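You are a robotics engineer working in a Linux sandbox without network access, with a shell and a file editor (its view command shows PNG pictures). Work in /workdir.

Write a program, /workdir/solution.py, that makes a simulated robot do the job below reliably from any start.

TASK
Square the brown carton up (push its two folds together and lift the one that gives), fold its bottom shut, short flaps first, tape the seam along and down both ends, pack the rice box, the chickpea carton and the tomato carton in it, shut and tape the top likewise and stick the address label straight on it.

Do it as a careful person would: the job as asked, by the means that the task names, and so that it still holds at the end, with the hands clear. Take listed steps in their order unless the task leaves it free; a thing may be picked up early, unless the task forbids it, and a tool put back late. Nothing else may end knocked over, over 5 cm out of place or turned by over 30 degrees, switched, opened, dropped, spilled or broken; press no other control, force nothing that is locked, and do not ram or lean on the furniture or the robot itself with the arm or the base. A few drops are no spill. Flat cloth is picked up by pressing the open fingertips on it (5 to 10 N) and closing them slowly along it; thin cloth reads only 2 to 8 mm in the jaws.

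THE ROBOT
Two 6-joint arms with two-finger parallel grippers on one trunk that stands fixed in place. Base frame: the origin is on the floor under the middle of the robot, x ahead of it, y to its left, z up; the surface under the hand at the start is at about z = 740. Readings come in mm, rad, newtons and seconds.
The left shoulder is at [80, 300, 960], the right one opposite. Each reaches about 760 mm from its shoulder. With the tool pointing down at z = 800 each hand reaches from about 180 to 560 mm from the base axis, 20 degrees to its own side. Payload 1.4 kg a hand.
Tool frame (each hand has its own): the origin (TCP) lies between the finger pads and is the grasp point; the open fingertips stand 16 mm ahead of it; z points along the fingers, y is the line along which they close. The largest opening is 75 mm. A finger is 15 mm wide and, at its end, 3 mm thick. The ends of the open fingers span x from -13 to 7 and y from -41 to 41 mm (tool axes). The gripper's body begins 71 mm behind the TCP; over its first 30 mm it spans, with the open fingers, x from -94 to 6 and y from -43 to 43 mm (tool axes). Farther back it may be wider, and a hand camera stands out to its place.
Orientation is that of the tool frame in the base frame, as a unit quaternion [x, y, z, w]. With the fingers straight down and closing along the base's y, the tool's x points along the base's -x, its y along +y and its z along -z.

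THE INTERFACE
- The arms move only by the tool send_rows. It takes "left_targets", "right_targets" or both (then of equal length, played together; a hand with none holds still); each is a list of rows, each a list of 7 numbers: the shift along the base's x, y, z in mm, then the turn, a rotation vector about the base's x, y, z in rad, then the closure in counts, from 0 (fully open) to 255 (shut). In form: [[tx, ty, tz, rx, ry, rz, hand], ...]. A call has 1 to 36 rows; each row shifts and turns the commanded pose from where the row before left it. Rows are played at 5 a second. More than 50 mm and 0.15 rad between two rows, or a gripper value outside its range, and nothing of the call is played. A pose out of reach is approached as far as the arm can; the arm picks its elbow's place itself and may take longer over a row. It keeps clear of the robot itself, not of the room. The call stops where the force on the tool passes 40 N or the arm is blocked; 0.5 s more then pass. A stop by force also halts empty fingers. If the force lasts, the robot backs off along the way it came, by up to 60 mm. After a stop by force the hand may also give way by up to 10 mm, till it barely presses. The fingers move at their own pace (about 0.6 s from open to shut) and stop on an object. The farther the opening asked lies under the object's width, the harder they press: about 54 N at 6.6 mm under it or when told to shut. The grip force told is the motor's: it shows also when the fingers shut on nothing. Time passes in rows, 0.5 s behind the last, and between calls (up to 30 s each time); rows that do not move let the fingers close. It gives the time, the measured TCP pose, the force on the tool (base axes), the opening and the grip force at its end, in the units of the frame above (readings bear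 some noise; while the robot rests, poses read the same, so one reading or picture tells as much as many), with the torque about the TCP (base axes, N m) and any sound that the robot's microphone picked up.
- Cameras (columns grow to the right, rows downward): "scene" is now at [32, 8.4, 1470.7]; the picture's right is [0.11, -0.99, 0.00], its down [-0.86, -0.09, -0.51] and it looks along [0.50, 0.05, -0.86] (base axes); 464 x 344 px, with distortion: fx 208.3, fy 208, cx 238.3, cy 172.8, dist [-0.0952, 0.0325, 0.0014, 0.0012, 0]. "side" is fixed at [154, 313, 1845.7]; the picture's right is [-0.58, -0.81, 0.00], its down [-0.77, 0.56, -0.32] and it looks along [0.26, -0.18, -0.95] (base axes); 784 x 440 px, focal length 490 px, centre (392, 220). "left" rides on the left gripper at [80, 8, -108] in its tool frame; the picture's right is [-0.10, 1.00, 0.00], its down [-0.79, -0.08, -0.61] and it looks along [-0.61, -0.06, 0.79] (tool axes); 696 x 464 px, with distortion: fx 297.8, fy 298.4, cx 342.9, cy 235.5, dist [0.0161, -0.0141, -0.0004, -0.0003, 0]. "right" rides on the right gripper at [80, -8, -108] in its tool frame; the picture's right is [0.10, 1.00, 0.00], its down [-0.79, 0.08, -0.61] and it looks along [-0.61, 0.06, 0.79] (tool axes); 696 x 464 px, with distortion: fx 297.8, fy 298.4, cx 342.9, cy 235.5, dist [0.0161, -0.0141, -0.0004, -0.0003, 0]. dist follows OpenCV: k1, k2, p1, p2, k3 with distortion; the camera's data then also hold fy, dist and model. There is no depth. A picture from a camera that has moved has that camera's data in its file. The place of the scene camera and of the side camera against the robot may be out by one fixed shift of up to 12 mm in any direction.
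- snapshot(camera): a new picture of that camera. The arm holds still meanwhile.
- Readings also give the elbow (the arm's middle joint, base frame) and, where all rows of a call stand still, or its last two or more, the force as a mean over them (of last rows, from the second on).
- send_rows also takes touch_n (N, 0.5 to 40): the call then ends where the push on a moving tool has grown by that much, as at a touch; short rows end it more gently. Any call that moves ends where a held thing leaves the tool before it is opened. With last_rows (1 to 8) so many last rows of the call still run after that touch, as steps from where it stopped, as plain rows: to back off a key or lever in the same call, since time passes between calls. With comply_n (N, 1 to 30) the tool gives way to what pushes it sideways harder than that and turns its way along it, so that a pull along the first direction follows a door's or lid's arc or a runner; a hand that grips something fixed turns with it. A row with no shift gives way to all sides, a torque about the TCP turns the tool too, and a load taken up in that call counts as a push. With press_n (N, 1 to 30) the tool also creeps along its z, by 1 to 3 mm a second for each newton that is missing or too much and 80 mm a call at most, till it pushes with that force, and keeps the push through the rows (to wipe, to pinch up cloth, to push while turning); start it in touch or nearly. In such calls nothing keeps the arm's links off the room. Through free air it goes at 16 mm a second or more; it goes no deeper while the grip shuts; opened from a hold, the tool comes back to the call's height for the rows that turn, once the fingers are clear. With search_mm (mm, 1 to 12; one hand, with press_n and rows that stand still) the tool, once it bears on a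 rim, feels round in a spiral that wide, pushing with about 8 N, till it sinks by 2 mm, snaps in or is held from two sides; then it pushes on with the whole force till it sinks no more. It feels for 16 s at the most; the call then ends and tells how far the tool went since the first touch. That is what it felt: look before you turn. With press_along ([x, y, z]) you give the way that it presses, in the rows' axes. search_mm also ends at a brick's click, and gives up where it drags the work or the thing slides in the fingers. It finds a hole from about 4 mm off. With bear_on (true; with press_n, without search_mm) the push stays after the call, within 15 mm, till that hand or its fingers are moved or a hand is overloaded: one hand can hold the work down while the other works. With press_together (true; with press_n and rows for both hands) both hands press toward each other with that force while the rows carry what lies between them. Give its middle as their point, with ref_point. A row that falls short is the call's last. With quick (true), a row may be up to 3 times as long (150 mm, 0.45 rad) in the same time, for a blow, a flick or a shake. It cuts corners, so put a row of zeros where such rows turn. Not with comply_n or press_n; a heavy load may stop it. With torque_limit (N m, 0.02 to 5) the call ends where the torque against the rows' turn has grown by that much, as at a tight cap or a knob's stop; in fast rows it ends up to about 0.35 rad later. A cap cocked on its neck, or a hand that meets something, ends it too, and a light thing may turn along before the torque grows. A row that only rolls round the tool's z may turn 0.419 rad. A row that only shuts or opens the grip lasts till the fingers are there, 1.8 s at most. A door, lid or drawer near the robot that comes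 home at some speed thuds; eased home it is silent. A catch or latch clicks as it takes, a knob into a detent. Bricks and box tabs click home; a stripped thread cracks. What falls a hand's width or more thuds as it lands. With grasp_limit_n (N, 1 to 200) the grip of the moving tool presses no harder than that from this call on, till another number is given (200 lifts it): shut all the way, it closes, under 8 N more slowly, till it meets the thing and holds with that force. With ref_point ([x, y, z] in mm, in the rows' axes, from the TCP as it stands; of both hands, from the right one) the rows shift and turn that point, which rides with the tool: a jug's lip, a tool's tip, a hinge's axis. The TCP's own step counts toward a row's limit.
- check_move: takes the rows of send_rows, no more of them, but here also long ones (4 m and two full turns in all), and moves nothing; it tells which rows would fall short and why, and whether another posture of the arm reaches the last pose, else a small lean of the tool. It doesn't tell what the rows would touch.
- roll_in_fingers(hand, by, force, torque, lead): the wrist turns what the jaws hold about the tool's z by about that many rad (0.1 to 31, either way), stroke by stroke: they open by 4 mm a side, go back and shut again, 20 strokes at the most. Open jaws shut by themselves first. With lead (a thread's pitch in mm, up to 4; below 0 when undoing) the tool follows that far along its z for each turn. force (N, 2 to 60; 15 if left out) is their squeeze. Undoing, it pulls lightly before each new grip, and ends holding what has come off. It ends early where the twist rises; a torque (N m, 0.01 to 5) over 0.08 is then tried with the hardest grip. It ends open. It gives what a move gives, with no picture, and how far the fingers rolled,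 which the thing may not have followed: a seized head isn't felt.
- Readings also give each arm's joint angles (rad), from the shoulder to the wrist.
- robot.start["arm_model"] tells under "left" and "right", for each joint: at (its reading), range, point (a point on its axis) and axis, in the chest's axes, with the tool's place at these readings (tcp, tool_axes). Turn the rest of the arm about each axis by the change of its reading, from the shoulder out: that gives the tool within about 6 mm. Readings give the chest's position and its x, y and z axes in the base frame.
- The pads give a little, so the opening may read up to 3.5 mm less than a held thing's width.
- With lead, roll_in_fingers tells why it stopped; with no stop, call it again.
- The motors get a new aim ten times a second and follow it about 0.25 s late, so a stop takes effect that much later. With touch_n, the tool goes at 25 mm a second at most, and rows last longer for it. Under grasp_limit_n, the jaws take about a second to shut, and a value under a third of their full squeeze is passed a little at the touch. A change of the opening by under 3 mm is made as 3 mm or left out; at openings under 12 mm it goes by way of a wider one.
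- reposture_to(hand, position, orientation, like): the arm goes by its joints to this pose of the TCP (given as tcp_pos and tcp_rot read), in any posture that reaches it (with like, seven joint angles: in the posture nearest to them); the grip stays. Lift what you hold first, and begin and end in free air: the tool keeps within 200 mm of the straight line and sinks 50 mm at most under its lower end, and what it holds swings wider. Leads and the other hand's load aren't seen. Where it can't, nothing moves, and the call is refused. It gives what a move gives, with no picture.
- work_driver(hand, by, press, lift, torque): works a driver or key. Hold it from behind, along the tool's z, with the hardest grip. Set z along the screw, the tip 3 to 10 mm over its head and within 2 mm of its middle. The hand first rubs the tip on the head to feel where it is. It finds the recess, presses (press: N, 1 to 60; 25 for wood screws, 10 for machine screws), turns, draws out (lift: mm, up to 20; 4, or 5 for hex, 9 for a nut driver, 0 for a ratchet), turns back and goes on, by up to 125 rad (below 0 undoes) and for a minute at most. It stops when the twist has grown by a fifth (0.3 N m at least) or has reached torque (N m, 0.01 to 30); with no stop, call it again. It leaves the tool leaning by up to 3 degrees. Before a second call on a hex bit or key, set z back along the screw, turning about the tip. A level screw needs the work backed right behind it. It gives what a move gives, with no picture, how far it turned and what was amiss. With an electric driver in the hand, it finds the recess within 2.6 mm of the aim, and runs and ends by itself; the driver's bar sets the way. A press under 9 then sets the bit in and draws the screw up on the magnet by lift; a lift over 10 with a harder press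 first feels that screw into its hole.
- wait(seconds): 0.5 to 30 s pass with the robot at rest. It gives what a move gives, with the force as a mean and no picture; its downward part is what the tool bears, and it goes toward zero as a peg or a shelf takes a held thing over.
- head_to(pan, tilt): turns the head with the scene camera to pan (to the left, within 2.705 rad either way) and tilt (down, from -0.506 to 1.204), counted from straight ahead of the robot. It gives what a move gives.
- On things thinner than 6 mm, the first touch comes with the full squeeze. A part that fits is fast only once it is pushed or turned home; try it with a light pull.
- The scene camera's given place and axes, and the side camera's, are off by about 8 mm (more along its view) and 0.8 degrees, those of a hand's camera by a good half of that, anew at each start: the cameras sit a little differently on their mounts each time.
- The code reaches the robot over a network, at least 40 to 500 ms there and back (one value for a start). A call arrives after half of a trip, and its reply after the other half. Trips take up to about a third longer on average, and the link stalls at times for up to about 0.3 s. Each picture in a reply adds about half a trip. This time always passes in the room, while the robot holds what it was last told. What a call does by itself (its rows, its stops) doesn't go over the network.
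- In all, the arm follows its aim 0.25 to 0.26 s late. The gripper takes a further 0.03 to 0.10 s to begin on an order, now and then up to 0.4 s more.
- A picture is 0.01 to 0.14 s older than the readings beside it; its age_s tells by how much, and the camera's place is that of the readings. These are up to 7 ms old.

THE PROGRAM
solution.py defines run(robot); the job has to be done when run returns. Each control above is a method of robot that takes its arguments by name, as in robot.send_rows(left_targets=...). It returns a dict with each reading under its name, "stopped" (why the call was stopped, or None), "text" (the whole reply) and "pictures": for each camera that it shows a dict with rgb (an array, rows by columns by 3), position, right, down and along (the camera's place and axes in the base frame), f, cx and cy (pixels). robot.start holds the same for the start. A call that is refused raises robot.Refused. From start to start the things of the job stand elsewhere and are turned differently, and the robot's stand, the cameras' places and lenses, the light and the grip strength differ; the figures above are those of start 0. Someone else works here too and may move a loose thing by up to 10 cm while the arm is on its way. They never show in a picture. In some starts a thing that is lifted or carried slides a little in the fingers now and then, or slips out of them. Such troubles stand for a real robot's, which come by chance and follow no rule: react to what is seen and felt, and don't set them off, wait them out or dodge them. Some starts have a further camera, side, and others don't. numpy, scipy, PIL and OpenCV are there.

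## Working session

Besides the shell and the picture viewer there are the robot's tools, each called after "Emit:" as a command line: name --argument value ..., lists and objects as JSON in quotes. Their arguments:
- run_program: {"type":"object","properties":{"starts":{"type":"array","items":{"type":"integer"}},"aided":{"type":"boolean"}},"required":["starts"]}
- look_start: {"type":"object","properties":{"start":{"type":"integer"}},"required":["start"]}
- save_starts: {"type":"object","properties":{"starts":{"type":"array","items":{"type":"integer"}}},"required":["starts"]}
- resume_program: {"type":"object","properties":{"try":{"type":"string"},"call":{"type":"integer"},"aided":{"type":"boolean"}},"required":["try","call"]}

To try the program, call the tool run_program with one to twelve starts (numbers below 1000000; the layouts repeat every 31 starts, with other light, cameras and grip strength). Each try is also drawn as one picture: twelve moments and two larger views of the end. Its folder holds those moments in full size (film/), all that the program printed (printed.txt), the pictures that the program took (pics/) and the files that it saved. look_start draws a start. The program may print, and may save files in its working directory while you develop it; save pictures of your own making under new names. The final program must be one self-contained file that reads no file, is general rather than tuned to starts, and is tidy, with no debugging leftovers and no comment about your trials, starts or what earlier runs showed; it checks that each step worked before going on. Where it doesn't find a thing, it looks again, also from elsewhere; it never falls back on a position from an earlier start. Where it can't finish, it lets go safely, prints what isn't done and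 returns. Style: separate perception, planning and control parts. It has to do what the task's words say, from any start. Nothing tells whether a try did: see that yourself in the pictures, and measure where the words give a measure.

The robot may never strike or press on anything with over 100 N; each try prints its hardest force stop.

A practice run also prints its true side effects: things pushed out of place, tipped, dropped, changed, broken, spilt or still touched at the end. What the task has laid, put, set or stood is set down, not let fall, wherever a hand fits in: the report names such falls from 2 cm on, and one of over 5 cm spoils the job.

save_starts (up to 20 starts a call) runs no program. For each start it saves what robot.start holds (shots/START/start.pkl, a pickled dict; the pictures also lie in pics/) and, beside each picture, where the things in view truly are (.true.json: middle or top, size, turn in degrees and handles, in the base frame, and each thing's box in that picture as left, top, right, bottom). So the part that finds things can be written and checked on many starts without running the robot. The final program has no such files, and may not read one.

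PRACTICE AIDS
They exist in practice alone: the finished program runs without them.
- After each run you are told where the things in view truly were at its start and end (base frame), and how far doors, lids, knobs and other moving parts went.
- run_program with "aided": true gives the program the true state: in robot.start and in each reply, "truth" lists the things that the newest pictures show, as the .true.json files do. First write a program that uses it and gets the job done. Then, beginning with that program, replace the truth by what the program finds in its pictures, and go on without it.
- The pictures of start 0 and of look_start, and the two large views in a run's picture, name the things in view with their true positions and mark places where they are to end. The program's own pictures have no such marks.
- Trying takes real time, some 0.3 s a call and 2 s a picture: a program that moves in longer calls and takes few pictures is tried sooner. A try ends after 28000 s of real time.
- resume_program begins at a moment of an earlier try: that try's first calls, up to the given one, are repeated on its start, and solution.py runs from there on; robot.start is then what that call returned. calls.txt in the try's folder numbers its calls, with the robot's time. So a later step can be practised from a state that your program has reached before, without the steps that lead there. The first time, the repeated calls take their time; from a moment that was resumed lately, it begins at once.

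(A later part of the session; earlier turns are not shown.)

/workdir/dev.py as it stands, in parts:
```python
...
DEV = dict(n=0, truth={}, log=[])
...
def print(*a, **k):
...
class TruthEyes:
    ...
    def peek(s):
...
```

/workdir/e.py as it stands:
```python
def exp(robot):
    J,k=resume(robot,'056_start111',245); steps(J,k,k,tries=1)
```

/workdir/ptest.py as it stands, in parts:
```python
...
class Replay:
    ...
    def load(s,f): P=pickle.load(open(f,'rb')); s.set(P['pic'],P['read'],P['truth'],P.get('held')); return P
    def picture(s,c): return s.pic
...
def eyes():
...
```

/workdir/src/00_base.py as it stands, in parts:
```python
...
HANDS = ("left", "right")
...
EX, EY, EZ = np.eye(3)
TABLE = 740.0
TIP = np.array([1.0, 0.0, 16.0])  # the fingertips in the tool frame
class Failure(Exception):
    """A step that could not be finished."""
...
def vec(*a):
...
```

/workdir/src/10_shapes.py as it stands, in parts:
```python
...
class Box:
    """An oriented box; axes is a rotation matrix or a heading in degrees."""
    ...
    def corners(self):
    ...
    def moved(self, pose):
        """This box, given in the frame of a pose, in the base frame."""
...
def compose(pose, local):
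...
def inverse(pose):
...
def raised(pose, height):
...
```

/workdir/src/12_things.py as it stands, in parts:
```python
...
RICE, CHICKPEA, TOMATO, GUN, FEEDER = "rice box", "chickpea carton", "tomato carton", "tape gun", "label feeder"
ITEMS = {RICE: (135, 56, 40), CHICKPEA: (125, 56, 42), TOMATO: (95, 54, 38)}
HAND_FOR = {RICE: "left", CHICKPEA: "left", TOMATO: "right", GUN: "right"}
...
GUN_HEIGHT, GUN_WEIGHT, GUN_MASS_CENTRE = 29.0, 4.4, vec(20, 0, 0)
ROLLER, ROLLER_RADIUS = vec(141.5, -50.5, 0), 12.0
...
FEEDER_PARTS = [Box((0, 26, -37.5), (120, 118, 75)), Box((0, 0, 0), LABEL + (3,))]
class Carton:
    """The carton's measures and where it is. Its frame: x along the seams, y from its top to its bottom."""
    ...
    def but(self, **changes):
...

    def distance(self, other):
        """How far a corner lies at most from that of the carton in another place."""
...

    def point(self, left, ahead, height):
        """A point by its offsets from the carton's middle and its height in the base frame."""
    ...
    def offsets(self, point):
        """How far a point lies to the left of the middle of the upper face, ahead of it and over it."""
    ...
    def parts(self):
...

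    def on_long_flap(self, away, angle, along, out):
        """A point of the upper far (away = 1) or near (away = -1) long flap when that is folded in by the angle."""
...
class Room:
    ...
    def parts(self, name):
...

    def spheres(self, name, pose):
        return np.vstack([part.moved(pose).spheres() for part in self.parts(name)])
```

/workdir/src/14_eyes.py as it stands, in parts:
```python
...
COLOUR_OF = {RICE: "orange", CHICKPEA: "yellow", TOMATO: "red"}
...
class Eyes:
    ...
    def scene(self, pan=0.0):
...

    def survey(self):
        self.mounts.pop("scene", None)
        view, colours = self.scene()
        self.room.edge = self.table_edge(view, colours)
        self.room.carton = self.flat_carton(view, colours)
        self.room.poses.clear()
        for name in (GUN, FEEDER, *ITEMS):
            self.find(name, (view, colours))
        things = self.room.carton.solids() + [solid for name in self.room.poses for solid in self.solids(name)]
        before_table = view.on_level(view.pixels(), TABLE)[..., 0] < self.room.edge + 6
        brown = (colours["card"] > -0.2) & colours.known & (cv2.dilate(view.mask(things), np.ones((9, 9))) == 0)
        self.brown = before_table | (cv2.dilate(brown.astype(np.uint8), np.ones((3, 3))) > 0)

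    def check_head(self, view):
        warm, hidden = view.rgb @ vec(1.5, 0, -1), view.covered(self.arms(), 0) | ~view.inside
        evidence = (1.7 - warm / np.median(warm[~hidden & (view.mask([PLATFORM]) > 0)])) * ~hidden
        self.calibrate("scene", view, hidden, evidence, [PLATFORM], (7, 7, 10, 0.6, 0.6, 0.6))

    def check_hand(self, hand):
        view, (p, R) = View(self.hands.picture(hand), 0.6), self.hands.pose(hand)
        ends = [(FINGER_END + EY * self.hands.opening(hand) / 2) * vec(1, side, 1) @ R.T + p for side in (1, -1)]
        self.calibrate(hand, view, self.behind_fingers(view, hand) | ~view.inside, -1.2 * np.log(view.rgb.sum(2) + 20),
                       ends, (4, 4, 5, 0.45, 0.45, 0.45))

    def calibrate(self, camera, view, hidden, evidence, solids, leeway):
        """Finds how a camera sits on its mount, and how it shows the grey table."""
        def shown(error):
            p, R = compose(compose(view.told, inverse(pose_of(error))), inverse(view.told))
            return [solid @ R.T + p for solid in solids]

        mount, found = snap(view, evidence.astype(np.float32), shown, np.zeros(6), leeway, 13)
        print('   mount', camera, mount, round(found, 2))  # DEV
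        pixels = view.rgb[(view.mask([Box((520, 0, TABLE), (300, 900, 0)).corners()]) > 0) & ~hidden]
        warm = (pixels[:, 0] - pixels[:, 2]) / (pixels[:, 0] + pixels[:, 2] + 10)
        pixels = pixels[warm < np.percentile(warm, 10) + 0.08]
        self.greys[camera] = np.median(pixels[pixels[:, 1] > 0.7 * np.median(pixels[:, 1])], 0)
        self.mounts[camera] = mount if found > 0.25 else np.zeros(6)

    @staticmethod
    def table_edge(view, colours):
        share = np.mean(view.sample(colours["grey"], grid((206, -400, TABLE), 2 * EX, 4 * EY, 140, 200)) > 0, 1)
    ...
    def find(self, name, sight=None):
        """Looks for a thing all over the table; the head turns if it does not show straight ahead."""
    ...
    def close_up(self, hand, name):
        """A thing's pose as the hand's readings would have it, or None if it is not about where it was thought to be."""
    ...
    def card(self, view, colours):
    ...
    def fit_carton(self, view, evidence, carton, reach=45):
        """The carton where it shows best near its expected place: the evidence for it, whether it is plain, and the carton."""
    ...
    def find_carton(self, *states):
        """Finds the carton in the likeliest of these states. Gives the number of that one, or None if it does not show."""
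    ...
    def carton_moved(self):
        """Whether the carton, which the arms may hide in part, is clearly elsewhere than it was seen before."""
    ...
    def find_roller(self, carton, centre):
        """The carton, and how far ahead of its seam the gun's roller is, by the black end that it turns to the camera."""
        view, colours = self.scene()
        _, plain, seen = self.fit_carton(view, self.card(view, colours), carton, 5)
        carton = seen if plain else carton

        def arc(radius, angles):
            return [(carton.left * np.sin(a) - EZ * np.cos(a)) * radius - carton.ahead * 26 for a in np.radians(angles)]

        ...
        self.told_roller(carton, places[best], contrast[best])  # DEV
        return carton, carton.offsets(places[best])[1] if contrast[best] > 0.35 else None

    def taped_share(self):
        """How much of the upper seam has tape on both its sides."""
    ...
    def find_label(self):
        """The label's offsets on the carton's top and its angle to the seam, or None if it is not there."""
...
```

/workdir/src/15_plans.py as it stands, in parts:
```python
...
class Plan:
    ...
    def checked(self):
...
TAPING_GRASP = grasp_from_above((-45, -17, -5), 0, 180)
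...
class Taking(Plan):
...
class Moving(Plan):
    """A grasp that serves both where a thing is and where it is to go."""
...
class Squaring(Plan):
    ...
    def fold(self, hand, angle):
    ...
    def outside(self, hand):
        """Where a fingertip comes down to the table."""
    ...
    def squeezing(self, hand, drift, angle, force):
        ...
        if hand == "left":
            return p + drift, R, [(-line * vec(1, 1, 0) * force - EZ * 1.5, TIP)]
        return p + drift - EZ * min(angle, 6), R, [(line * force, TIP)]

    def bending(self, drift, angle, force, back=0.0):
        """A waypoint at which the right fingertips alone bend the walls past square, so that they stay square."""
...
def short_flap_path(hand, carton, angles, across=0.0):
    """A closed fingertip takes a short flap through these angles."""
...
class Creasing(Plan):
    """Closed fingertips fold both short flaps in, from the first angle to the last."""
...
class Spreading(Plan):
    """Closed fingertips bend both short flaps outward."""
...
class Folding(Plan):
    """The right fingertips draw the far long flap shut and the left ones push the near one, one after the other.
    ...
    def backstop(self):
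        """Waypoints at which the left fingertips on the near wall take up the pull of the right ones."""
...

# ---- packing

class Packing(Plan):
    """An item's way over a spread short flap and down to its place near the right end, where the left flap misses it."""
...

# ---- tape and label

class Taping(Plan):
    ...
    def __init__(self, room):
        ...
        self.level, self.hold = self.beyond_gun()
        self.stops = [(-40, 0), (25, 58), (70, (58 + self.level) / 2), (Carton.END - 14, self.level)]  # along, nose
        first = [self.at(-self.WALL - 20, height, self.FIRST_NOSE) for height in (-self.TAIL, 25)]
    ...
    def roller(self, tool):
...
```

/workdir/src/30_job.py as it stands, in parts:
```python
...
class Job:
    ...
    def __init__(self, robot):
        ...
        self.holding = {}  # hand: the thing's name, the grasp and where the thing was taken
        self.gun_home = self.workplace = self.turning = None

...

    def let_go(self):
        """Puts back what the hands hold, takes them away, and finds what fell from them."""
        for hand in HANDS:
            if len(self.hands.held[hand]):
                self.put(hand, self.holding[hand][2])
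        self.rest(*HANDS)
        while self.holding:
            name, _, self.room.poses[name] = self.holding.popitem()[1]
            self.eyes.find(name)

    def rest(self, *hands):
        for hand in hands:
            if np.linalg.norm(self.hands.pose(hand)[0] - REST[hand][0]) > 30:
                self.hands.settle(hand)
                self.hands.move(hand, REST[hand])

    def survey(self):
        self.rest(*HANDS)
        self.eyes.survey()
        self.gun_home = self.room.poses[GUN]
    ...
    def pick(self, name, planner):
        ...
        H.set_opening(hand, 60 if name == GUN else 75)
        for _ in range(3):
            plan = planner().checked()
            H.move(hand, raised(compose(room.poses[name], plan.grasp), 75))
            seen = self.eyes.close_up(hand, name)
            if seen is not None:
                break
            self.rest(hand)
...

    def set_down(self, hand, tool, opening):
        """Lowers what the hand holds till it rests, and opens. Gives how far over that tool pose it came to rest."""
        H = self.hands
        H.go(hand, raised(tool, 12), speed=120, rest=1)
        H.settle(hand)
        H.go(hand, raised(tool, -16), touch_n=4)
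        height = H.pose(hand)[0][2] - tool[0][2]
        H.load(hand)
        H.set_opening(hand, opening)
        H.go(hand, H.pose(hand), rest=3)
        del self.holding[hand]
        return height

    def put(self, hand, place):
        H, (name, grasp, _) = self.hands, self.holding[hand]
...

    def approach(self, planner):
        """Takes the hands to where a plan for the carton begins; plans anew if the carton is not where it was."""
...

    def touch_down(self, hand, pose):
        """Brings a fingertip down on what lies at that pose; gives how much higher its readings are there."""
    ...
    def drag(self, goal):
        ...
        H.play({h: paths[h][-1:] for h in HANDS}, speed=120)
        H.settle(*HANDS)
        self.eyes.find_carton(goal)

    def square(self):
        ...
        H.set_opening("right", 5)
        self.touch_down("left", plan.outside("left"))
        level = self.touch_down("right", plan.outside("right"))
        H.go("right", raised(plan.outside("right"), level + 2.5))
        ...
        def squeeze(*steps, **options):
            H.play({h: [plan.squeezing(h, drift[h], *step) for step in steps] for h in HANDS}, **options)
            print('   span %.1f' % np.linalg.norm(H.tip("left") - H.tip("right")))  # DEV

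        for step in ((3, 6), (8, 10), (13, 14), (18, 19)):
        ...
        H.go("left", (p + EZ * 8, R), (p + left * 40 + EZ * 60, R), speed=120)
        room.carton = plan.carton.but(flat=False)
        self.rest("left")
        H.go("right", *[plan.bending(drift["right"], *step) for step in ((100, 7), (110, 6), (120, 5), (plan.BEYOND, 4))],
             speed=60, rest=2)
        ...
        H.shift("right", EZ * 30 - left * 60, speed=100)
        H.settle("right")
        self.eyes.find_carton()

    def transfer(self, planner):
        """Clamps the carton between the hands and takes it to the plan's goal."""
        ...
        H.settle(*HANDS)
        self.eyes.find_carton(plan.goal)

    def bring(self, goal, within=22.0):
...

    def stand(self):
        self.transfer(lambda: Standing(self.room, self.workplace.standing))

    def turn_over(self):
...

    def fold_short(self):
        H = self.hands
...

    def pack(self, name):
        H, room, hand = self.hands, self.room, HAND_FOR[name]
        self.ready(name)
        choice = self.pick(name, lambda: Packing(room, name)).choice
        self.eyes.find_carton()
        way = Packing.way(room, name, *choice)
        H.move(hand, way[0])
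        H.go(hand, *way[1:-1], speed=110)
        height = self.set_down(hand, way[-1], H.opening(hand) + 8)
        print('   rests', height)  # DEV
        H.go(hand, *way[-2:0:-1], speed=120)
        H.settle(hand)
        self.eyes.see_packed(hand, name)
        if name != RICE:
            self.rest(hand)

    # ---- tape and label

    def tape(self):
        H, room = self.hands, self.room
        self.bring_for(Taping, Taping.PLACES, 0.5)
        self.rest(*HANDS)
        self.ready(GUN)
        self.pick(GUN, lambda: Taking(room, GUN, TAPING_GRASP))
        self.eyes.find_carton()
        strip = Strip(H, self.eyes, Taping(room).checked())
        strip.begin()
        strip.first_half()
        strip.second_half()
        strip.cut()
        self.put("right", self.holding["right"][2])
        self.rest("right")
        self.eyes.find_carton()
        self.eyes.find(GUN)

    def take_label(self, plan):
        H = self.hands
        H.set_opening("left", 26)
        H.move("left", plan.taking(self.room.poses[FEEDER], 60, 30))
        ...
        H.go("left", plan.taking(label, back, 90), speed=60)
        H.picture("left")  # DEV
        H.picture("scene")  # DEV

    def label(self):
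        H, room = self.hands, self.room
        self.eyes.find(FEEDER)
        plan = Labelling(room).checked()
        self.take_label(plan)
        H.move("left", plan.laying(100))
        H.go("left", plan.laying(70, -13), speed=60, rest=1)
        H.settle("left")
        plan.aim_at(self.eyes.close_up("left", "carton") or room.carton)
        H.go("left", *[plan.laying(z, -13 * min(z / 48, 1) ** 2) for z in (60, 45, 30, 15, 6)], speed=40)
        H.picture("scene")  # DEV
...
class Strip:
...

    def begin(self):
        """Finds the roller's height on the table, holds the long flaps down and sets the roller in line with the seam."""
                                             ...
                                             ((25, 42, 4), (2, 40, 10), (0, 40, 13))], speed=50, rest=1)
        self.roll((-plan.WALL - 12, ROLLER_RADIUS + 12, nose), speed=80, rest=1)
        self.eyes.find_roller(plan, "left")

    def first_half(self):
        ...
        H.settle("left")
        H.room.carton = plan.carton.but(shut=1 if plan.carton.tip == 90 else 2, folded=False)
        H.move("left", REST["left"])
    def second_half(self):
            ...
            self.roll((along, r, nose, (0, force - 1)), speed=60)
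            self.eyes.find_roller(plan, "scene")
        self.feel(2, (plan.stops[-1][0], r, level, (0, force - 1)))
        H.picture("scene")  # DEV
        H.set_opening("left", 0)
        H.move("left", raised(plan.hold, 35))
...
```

```bash
cd /workdir && python3 - <<'E'
p='src/14_eyes.py'; s=open(p).read()
s=s.replace('''        """The carton, and how far ahead of its seam the gun's roller is, by the black end that it turns to the camera."""
        view, colours = self.scene()
        _, plain, seen = self.fit_carton(view, self.card(view, colours), carton, 5)
        carton = seen if plain else carton
''','''        """How far ahead of the seam the gun's roller is, by the black end that it turns to the camera."""
        view = self.scene()[0]
''')
s=s.replace("carton.ahead * 26 for a","carton.ahead * 25 for a")
s=s.replace("return carton, carton.offsets(places[best])[1] if contrast[best] > 0.35 else None","return carton.offsets(places[best])[1] if contrast[best] > 0.5 else None")
s=s.replace('''        view, colours = self.scene()
        c = self.room.carton
        r, _, b''','''        view, c = self.scene()[0], self.room.carton
        r, _, b''')
open(p,'w').write(s)

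p='src/15_plans.py'; s=open(p).read()
s=s.replace("[(-line * vec(1, 1, 0) * force - EZ * 1.5, TIP)]","[(-line * vec(1, 1, 0) * force - EZ * (2 + 0.15 * force), TIP)]")
s=s.replace('''    def bending(self, drift''','''    def span(self, angle):
        return np.linalg.norm(self.fold("left", angle) - self.fold("right", angle))

    def bending(self, drift''')
s=s.replace("self.stops = [(-40, 0), (25, 58),","self.stops = [(-40, 0), (-40, 58), (25, 58),")
open(p,'w').write(s)

p='src/30_job.py'; s=open(p).read()
def rep(a,b,n=1):
    global s
    assert s.count(a)>=1,a
    s=s.replace(a,b)
def between(a,b,new):
    global s
    i=s.index(a); j=s.index(b,i); s=s[:i]+new+s[j:]
between('    def let_go(self)','    def rest(self','''    def let_go(self):
        """Puts back what the hands hold, takes them away, and looks for what fell from them."""
        H = self.hands
        for hand in HANDS:
            p, R = H.pose(hand)
            if np.linalg.norm(p - REST[hand][0]) > 30:
                H.go(hand, (p - R[:, 2] * 20 + EZ * 35, R), speed=80)
                H.settle(hand)
        for hand in HANDS:
            if len(H.held[hand]):
                with contextlib.suppress(Dropped):
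                    self.put(hand, self.holding[hand][2])
        self.rest(*HANDS)
        while self.holding:
            name, _, self.room.poses[name] = self.holding.popitem()[1]
            with contextlib.suppress(Failure):
                self.eyes.find(name)

''')
between('    def survey(self)','    def set_down(self','''    def survey(self):
        for hand in HANDS:
            if hand not in self.eyes.mounts:
                self.eyes.check_hand(hand)
        self.rest(*HANDS)
        self.eyes.survey()

    # ---- things in one hand

    def reach_for(self, name, planner):
        """Brings the hand over a thing, looking twice on the way. Gives the plan and the tool's pose for the grasp."""
        H, hand = self.hands, HAND_FOR[name]
        H.set_opening(hand, 60 if name == GUN else 75)
        for _ in range(3):
            plan = planner().checked()
            H.move(hand, raised(compose(self.room.poses[name], plan.grasp), 75))
            seen = self.eyes.close_up(hand, name)
            if seen is not None:
                H.go(hand, raised(compose(seen, plan.grasp), 48), speed=120, rest=1)
                H.settle(hand)
                seen = self.eyes.close_up(hand, name)
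            if seen is not None:
                return plan, compose(seen, plan.grasp)
            self.rest(hand)
            self.eyes.find(name)
        raise Failure("the %s is not under the hand" % name)

    def pick(self, name, planner):
        """Takes a thing by the grasp of a plan, which is made anew if the thing is not where it was. Gives the plan."""
        H, room, hand = self.hands, self.room, HAND_FOR[name]
        plan, tool = self.reach_for(name, planner)
        reached = H.go(hand, raised(tool, 35), tool, speed=80, rest=1)
        width = H.grip(hand, 0, rest=4, grasp_limit_n=200 if name == GUN else 20) if reached else 0
        if name in ITEMS and abs(width + 1 - room.sizes[name][2]) < 5:
            room.lay_on_side(name)
        elif abs(width + 1 - 2 * room.parts(name)[0].half[1]) < 7:
            if name == GUN and self.gun_home is None:
                self.gun_home = room.poses[GUN]
            self.holding[hand] = name, plan.grasp, room.poses.pop(name)
            p, R = inverse(plan.grasp)
            H.load(hand, room.spheres(name, (p, R)), [(EZ * GUN_WEIGHT, p + R @ GUN_MASS_CENTRE) if name == GUN else (EZ * 2.5, p)])
            H.go(hand, raised(tool, 70), speed=120)
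            return plan
        H.grip(hand, 75)
        H.go(hand, raised(tool, 75))
        raise Failure("the %s is not in the fingers as it should be" % name)

''')
between('    def set_down(self','    def put(self','''    def set_down(self, hand, tool, opening):
        """Lowers what the hand holds till it rests, and opens."""
        H = self.hands
        H.go(hand, raised(tool, 12), speed=120, rest=1)
        H.settle(hand)
        H.go(hand, raised(tool, -22), touch_n=4)
        print('   rests', H.pose(hand)[0][2] - tool[0][2])  # DEV
        H.load(hand)
        H.set_opening(hand, opening)
        H.go(hand, H.pose(hand), rest=3)
        del self.holding[hand]

''')
rep('''        self.rest(*HANDS)
        self.eyes.find(GUN)
        self.relocate(GUN, lambda: Moving(room, GUN, self.gun_home))
''','''        self.rest(*HANDS)
        self.eyes.find(GUN)
        self.relocate(GUN, lambda: Moving(room, GUN, self.gun_home))
        if np.linalg.norm(room.poses[GUN][0] - self.gun_home[0]) > 30:
            raise Failure("the tape gun is not back in its place")
''')
between('    def approach(self','    def touch_down','''    def confirm(self, *states):
        """Finds the carton, with the arms out of the way if need be; it has to be in the first of these states."""
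        if self.eyes.find_carton(*states) != 0:
            self.rest(*HANDS)
            found = self.eyes.find_carton(*states)
            if found != 0:
                raise Failure("the carton is not to be seen" if found is None else "the carton has not followed")

    def approach(self, planner):
        """Takes the hands to where a plan for the carton begins; plans anew if the carton is not where it was."""
        H = self.hands
        for tried in range(3):
            plan = planner().checked()
            for hand in HANDS:
                H.set_opening(hand, plan.opening)
                H.move(hand, plan.paths[hand][0])
            if tried == 2 or not self.eyes.carton_moved():
                return plan
            self.rest(*HANDS)
            self.confirm()

''')
rep('''        H.settle(*HANDS)
        self.eyes.find_carton(goal)
''','''        H.settle(*HANDS)
        self.confirm(goal, self.room.carton.but(xy=goal.centre))
''')
s=s.replace("self.confirm(goal, self.room.carton.but(xy=goal.centre))","self.confirm(between(self.room.carton, goal, 0.8))")
rep('''        for _ in range(3):
            if self.eyes.find_carton().distance(self.workplace.flat) > 25:
                self.drag(self.workplace.flat)
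            else:
                break
''','''        if not room.carton.flat:
            return
        self.confirm()
        for _ in range(3):
            if room.carton.distance(self.workplace.flat) > 25:
                self.drag(self.workplace.flat)
''')
rep('''        self.touch_down("left", plan.outside("left"))
''','''        level = self.touch_down("left", plan.outside("left"))
        H.bear("left", raised(plan.outside("left"), level), 3)
''')
rep('''            print('   span %.1f' % np.linalg.norm(H.tip("left") - H.tip("right")))  # DEV
''','''            print('   span %.1f of %.1f' % (np.linalg.norm(H.tip("left") - H.tip("right")), plan.span(steps[-1][0])))  # DEV
            if steps[-1][0] < 30 and np.linalg.norm(H.tip("left") - H.tip("right")) < plan.span(steps[-1][0]) - 18:
                raise Failure("a fingertip slipped over its fold")
''')
rep('''        room.carton = plan.carton.but(flat=False)
        self.rest("left")
''','''        opened = room.carton = plan.carton.but(flat=False, xy=plan.carton.centre + left * (drift["left"] @ left))
        self.rest("left")
''')
rep('''        H.settle("right")
        self.eyes.find_carton()

    def transfer''','''        H.settle("right")
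        self.confirm(opened, plan.carton)

    def transfer''')
rep('''        self.eyes.find_carton(plan.goal)
''','''        self.confirm(plan.goal, *[self.room.carton] * (plan.goal.tip != self.room.carton.tip))
''')
rep('''    def stand(self):
        self.transfer(''','''    def stand(self):
        if self.room.carton.tip == 0:
            self.transfer(''')
between('    def fold_short(self)','    # ---- packing','''    def arrived(self, hand, pose, what):
        if self.hands.pose(hand)[0][2] > pose[0][2] + 20:
            raise Failure("a %s flap did not go down" % what)

    def fold_short(self):
        H, room = self.hands, self.room
        paths = self.approach(lambda: Creasing(room, np.linspace(-22, 174, 12))).paths
        H.play(paths, speed=80, rest=2)
        for hand in HANDS:
            self.arrived(hand, paths[hand][-1], "short")
        H.play({h: paths[h][-2:3:-2] + [raised(paths[h][2], 50)] for h in HANDS}, speed=120)
        H.settle(*HANDS)
        self.confirm(room.carton.but(short=Carton.CREASED))

    def fold_long(self):
        H = self.hands
        self.bring_for(lambda room: Folding(room, -65), [((x, 0), 90) for x in (435, 415, 455, 470)], 0.35)
        plan = self.approach(lambda: Folding(self.room, -65))
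        H.play({"left": [plan.paths["left"][1], plan.backstop()[-1]], "right": plan.paths["right"]}, speed=90)
        H.play({"left": plan.backstop(), "right": plan.arcs["right"]}, speed=70)
        H.bear("right", plan.arcs["right"][-1], 13)
        self.eyes.peek()  # DEV
        H.go("left", plan.paths["left"][1], *plan.arcs["left"], speed=70, rest=1)
        self.eyes.peek()  # DEV
        self.leave_flaps(plan)

    def leave_flaps(self, plan):
        H, c, (near, far) = self.hands, self.room.carton, Carton.FOLDED
        for hand in HANDS:
            self.arrived(hand, plan.arcs[hand][-1], "long")
        H.play({h: [plan.arcs[h][-1], raised(plan.arcs[h][-1], 75)] for h in HANDS}, speed=120)
        H.settle(*HANDS)
        self.rest(*HANDS)
        self.confirm(c.but(long=(near, far)), c.but(long=(near, 0)))

    def spread(self):
        H, room = self.hands, self.room
        self.bring(room.carton.but(xy=(max(450, room.edge + 70), 0), psi=90))
        paths = self.approach(lambda: Spreading(room)).paths
        H.play(paths, speed=90, rest=1)
        H.play({h: [raised(paths[h][-2], 20), raised(paths[h][-3], 70)] for h in HANDS}, speed=120)
        H.settle(*HANDS)
        before, room.carton = room.carton, room.carton.but(short=Carton.SPREAD)
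        self.rest(*HANDS)
        self.confirm(room.carton, before)

    def shut_top(self):
        """The items leave room to crease the left short flap only; the right one is held till a long flap covers it."""
        H, room = self.hands, self.room
        paths = self.approach(lambda: Creasing(room, np.linspace(-65, 85, 9), 28)).paths
        c = room.carton
        hold, deep = short_flap_path("right", c, [97], 28)[0], short_flap_path("left", c, np.linspace(100, 172, 6))
        plan = Folding(room, -25, hold).checked()
        H.play(paths, speed=90)
        H.go("right", hold, speed=50)
        H.bear("right", hold, 15)
        self.arrived("right", hold, "short")
        self.eyes.peek()  # DEV
        H.go("left", *deep, speed=70, rest=2)
        H.go("left", *deep[::-1], raised(short_flap_path("left", c, [60])[0], 70), speed=120)
        H.settle("left")
        room.carton = c.but(short=Carton.CREASED)
        H.move("left", plan.paths["left"][0])
        H.go("left", plan.paths["left"][1], *plan.arcs["left"][:4], speed=70)
        self.eyes.peek()  # DEV
        H.go("right", hold, (hold[0] - hold[1][:, 2] * 140, hold[1]), speed=140)
        H.settle("right")
        H.go("left", *plan.arcs["left"][4:], speed=70)
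        H.bear("left", plan.arcs["left"][-1], 13)
        self.eyes.peek()  # DEV
        H.move("right", plan.paths["right"][0])
        H.go("right", plan.paths["right"][1], *plan.arcs["right"], speed=70, rest=1)
        self.eyes.peek()  # DEV
        self.leave_flaps(plan)

''')
between('    def pack(self','    # ---- tape and label','''    def pack(self, name):
        H, room, hand = self.hands, self.room, HAND_FOR[name]
        if name in self.in_hand and self.packed(name):
            return
        self.ready(name)
        self.confirm()
        choice = self.pick(name, lambda: Packing(room, name)).choice
        self.in_hand.add(name)
        way = Packing.way(room, name, *choice)
        H.move(hand, way[0])
        if self.eyes.carton_moved():
            raise Failure("the carton is no longer where it was")
        H.go(hand, *way[1:-1], speed=110)
        self.set_down(hand, way[-1], H.opening(hand) + 8)
        H.go(hand, *way[-2:0:-1], speed=120)
        H.settle(hand)
        if not self.packed(name):
            raise Failure("the %s is not in the carton" % name)

    def packed(self, name):
        """Looks into the carton for an item."""
        hand, c = HAND_FOR[name], self.room.carton
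        self.hands.move(hand, over_carton(hand, c))
        share = self.eyes.share(hand, COLOUR_OF[name], c.inside().corners())
        self.rest(hand)
        if share > 0.03:
            self.room.poses.pop(name, None)
        return share > 0.03

''')
between('    def tape(self)','    def take_label','''    def tape(self):
        H, room = self.hands, self.room
        self.bring_for(Taping, Taping.PLACES, 0.5)
        self.rest(*HANDS)
        self.ready(GUN)
        self.confirm()
        self.pick(GUN, lambda: Taking(room, GUN, TAPING_GRASP))
        strip = Strip(H, self.eyes, Taping(room).checked())
        strip.begin()
        strip.first_half()
        strip.second_half()
        strip.cut()
        self.put("right", self.holding["right"][2])
        self.rest("right")
        self.eyes.find(GUN)
        self.confirm(room.carton, room.carton.untaped())
        if self.eyes.taped_share() < 0.93:
            raise Failure("the tape does not cover the seam")

''')
rep('''        H.picture("left")  # DEV
        H.picture("scene")  # DEV

    def label(self):
        H, room = self.hands, self.room
        self.eyes.find(FEEDER)
        plan = Labelling(room).checked()
        self.take_label(plan)
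''','''        if self.eyes.share("left", "white", FEEDER_PARTS[1].moved(label).corners()) > 0.5:
            H.grip("left", 26)
            raise Failure("the label has not come off")

    def label(self):
        H, room = self.hands, self.room
        self.confirm()
        self.eyes.find(FEEDER)
        plan = Labelling(room).checked()
        self.take_label(plan)
''')
rep('''        plan.aim_at(self.eyes.close_up("left", "carton") or room.carton)
''','''        H.picture("scene")  # DEV
''')
rep('''        self.rest("right")
        self.eyes.find_carton()


class Strip''','''        self.rest("right")
        self.confirm()
        if self.eyes.find_label() is None:
            raise Failure("the label is not on the carton")


class Strip''')
rep('''        self.gun_home = self.workplace''','''        self.in_hand = set()  # the items that have been on their way into the carton
        self.gun_home = self.workplace''')
rep('''    def begin(self):''','''    def line_up(self):
        """Corrects the roller's readings across the seam by where it is seen."""
        plan = self.plan
        along, across, height = plan.roller(self.hands.pose("right"))
        seen = self.eyes.find_roller(plan.carton, plan.carton.point(along, across, plan.carton.rim + height))
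        if seen is not None:
            plan.offset[1] += across - seen

    def begin(self):''')
rep('''        H.picture("scene")  # DEV
        self.roll((along, height + 30''','''        self.line_up()
        self.roll((along, height + 30''')
rep('''        self.roll((-plan.WALL - 12, ROLLER_RADIUS + 12, nose), speed=80, rest=1)
        self.eyes.find_roller(plan, "left")
''','''        self.roll((-plan.WALL - 22, 0, nose), speed=80, rest=1)
        self.line_up()
''')
rep('''        H.picture("left")  # DEV
        self.roll((corner, r, nose, (0, force)), (plan.stops[0][0], r, plan.stops[0][1], (0, force)), speed=40)
        H.picture("left")  # DEV
        H.go("left", plan.on_seam(5, 40), plan.on_seam(60, 50), speed=100)
        H.picture("left")  # DEV
''','''        self.line_up()
        self.roll((corner, r, nose, (0, force)), (plan.stops[0][0], r, plan.stops[0][1], (0, force)), speed=40)
        self.eyes.peek()  # DEV
        H.go("left", plan.on_seam(5, 40), plan.on_seam(60, 50), speed=100)
''')
rep('plan.carton.but(shut=1 if plan.carton.tip == 90 else 2, folded=False)','plan.carton.taped()')
rep('''            self.eyes.find_roller(plan, "scene")
''','''            self.line_up()
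''')
rep('''(0, force - 1)))
        H.picture("scene")  # DEV
''','''(0, force - 1)))
        self.line_up()
''')
open(p,'w').write(s)

p='src/12_things.py'; s=open(p).read()
rep('''    def distance(self, other):''','''    def taped(self):
        return self.but(shut=1 if self.tip == 90 else 2, short=0.0, long=(0.0, 0.0))

    def untaped(self):
        return self.but(shut=0 if self.tip == 90 else 1, short=self.CREASED, long=self.FOLDED)

    def distance(self, other):''')
rep('''    def on_long_flap(self''','''    def inside(self):
        return Box(self.point(0, 0, TABLE + 30), (self.LENGTH, self.WIDTH, 50), self.psi)

    def on_long_flap(self''')
rep('''    def spheres(self, name, pose):''','''    def lay_on_side(self, name):
        length, width, height = self.sizes[name]
        self.sizes[name], self.poses[name] = (length, height, width), raised(self.poses[name], (width - height) / 2)

    def spheres(self, name, pose):''')
open(p,'w').write(s)
p='src/00_base.py'; s=open(p).read(); s='import contextlib\n'+s; open(p,'w').write(s)
E
grep -n "def turned" -B3 -A3 src/15_plans.py
```

```text
433-        return min(1.0, reach(hand, way) / 0.25, min(gaps) / 15)
434-
435-
436:def turned(pose, yaw):
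437-    return compose((np.zeros(3), turn(EZ, yaw)), pose)
438-
439-
```

```bash
cd /workdir; ls; wc -l src/*.py dev.py e.py dry.py; cat mk.sh dryall.sh
```

```text
__pycache__
dev.py
dry.py
dryall.sh
e.py
e_gun.py
exp_head.py
kin.py
lg.sh
lib.py
mk.sh
ov.sh
pics
plib.py
ptest.py
rl.sh
runs
shots
show.py
solution.py
src
src_old
src_v2
src_v3
start0
t1.py
t10.py
t11.py
t12.py
t13.py
t14.py
t15.py
t16.py
t17.py
t18.py
t19.py
t2.py
t20.py
t21.py
t22.py
t23.py
t24.py
t25.py
t26.py
t27.py
t28.py
t29.py
t3.py
t30.py
t31.py
t32.py
t33.py
t34.py
t35.py
t36.py
t37.py
t38.py
t39.py
t4.py
t40.py
t41.py
t42.py
t43.py
t44.py
t45.py
t46.py
t5.py
t6.py
t7.py
t8.py
t9.py
tools_mont.py
v
   133 src/00_base.py
   174 src/05_camera.py
   138 src/10_shapes.py
   156 src/12_things.py
   281 src/14_eyes.py
   540 src/15_plans.py
   153 src/20_control.py
   562 src/30_job.py
    15 src/40_run.py
   157 dev.py
     2 e.py
    72 dry.py
  2383 total
#!/bin/bash
cd /workdir; cat src/*.py dev.py e.py > solution.py; python3 -m py_compile solution.py
#!/bin/bash
cd /workdir
one(){ OMP_NUM_THREADS=1 OPENBLAS_NUM_THREADS=1 python3 dry.py $1 > /tmp/dryout_$1.txt 2>&1; }
export -f one
echo ${@:-$(seq 0 30)} | tr ' ' '\n' | xargs -P2 -I{} bash -c 'one {}'
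for i in ${@:-$(seq 0 30)}; do python3 - $i <<'P'
import sys,re
t=open('/tmp/dryout_%s.txt'%sys.argv[1]).read()
low=[f'{a}{b}' for a,b in re.findall(r'plan (\w+) (-?[\d.]+)',t) if float(b)<0.4]
last=re.findall(r'step (\d+)',t)
print(sys.argv[1],'step',last[-1:] ,re.findall(r'edge (\d+)',t),re.findall(r'workplace (\[.*?\])',t),'moves',t.count('Moving'),low,re.findall(r'!!! (\w+\(.*\))\n',t)[:1] or (t[-200:] if '!!!' in t or 'Error' in t else ''),[l[:70] for l in t.split('\n') if re.match(r'\d+ \{',l) and not re.match(r"\d+ \{'(left|right) table': \(-[0-9],",l) and 'REACH\': ((0.0' not in l])
P
done
```

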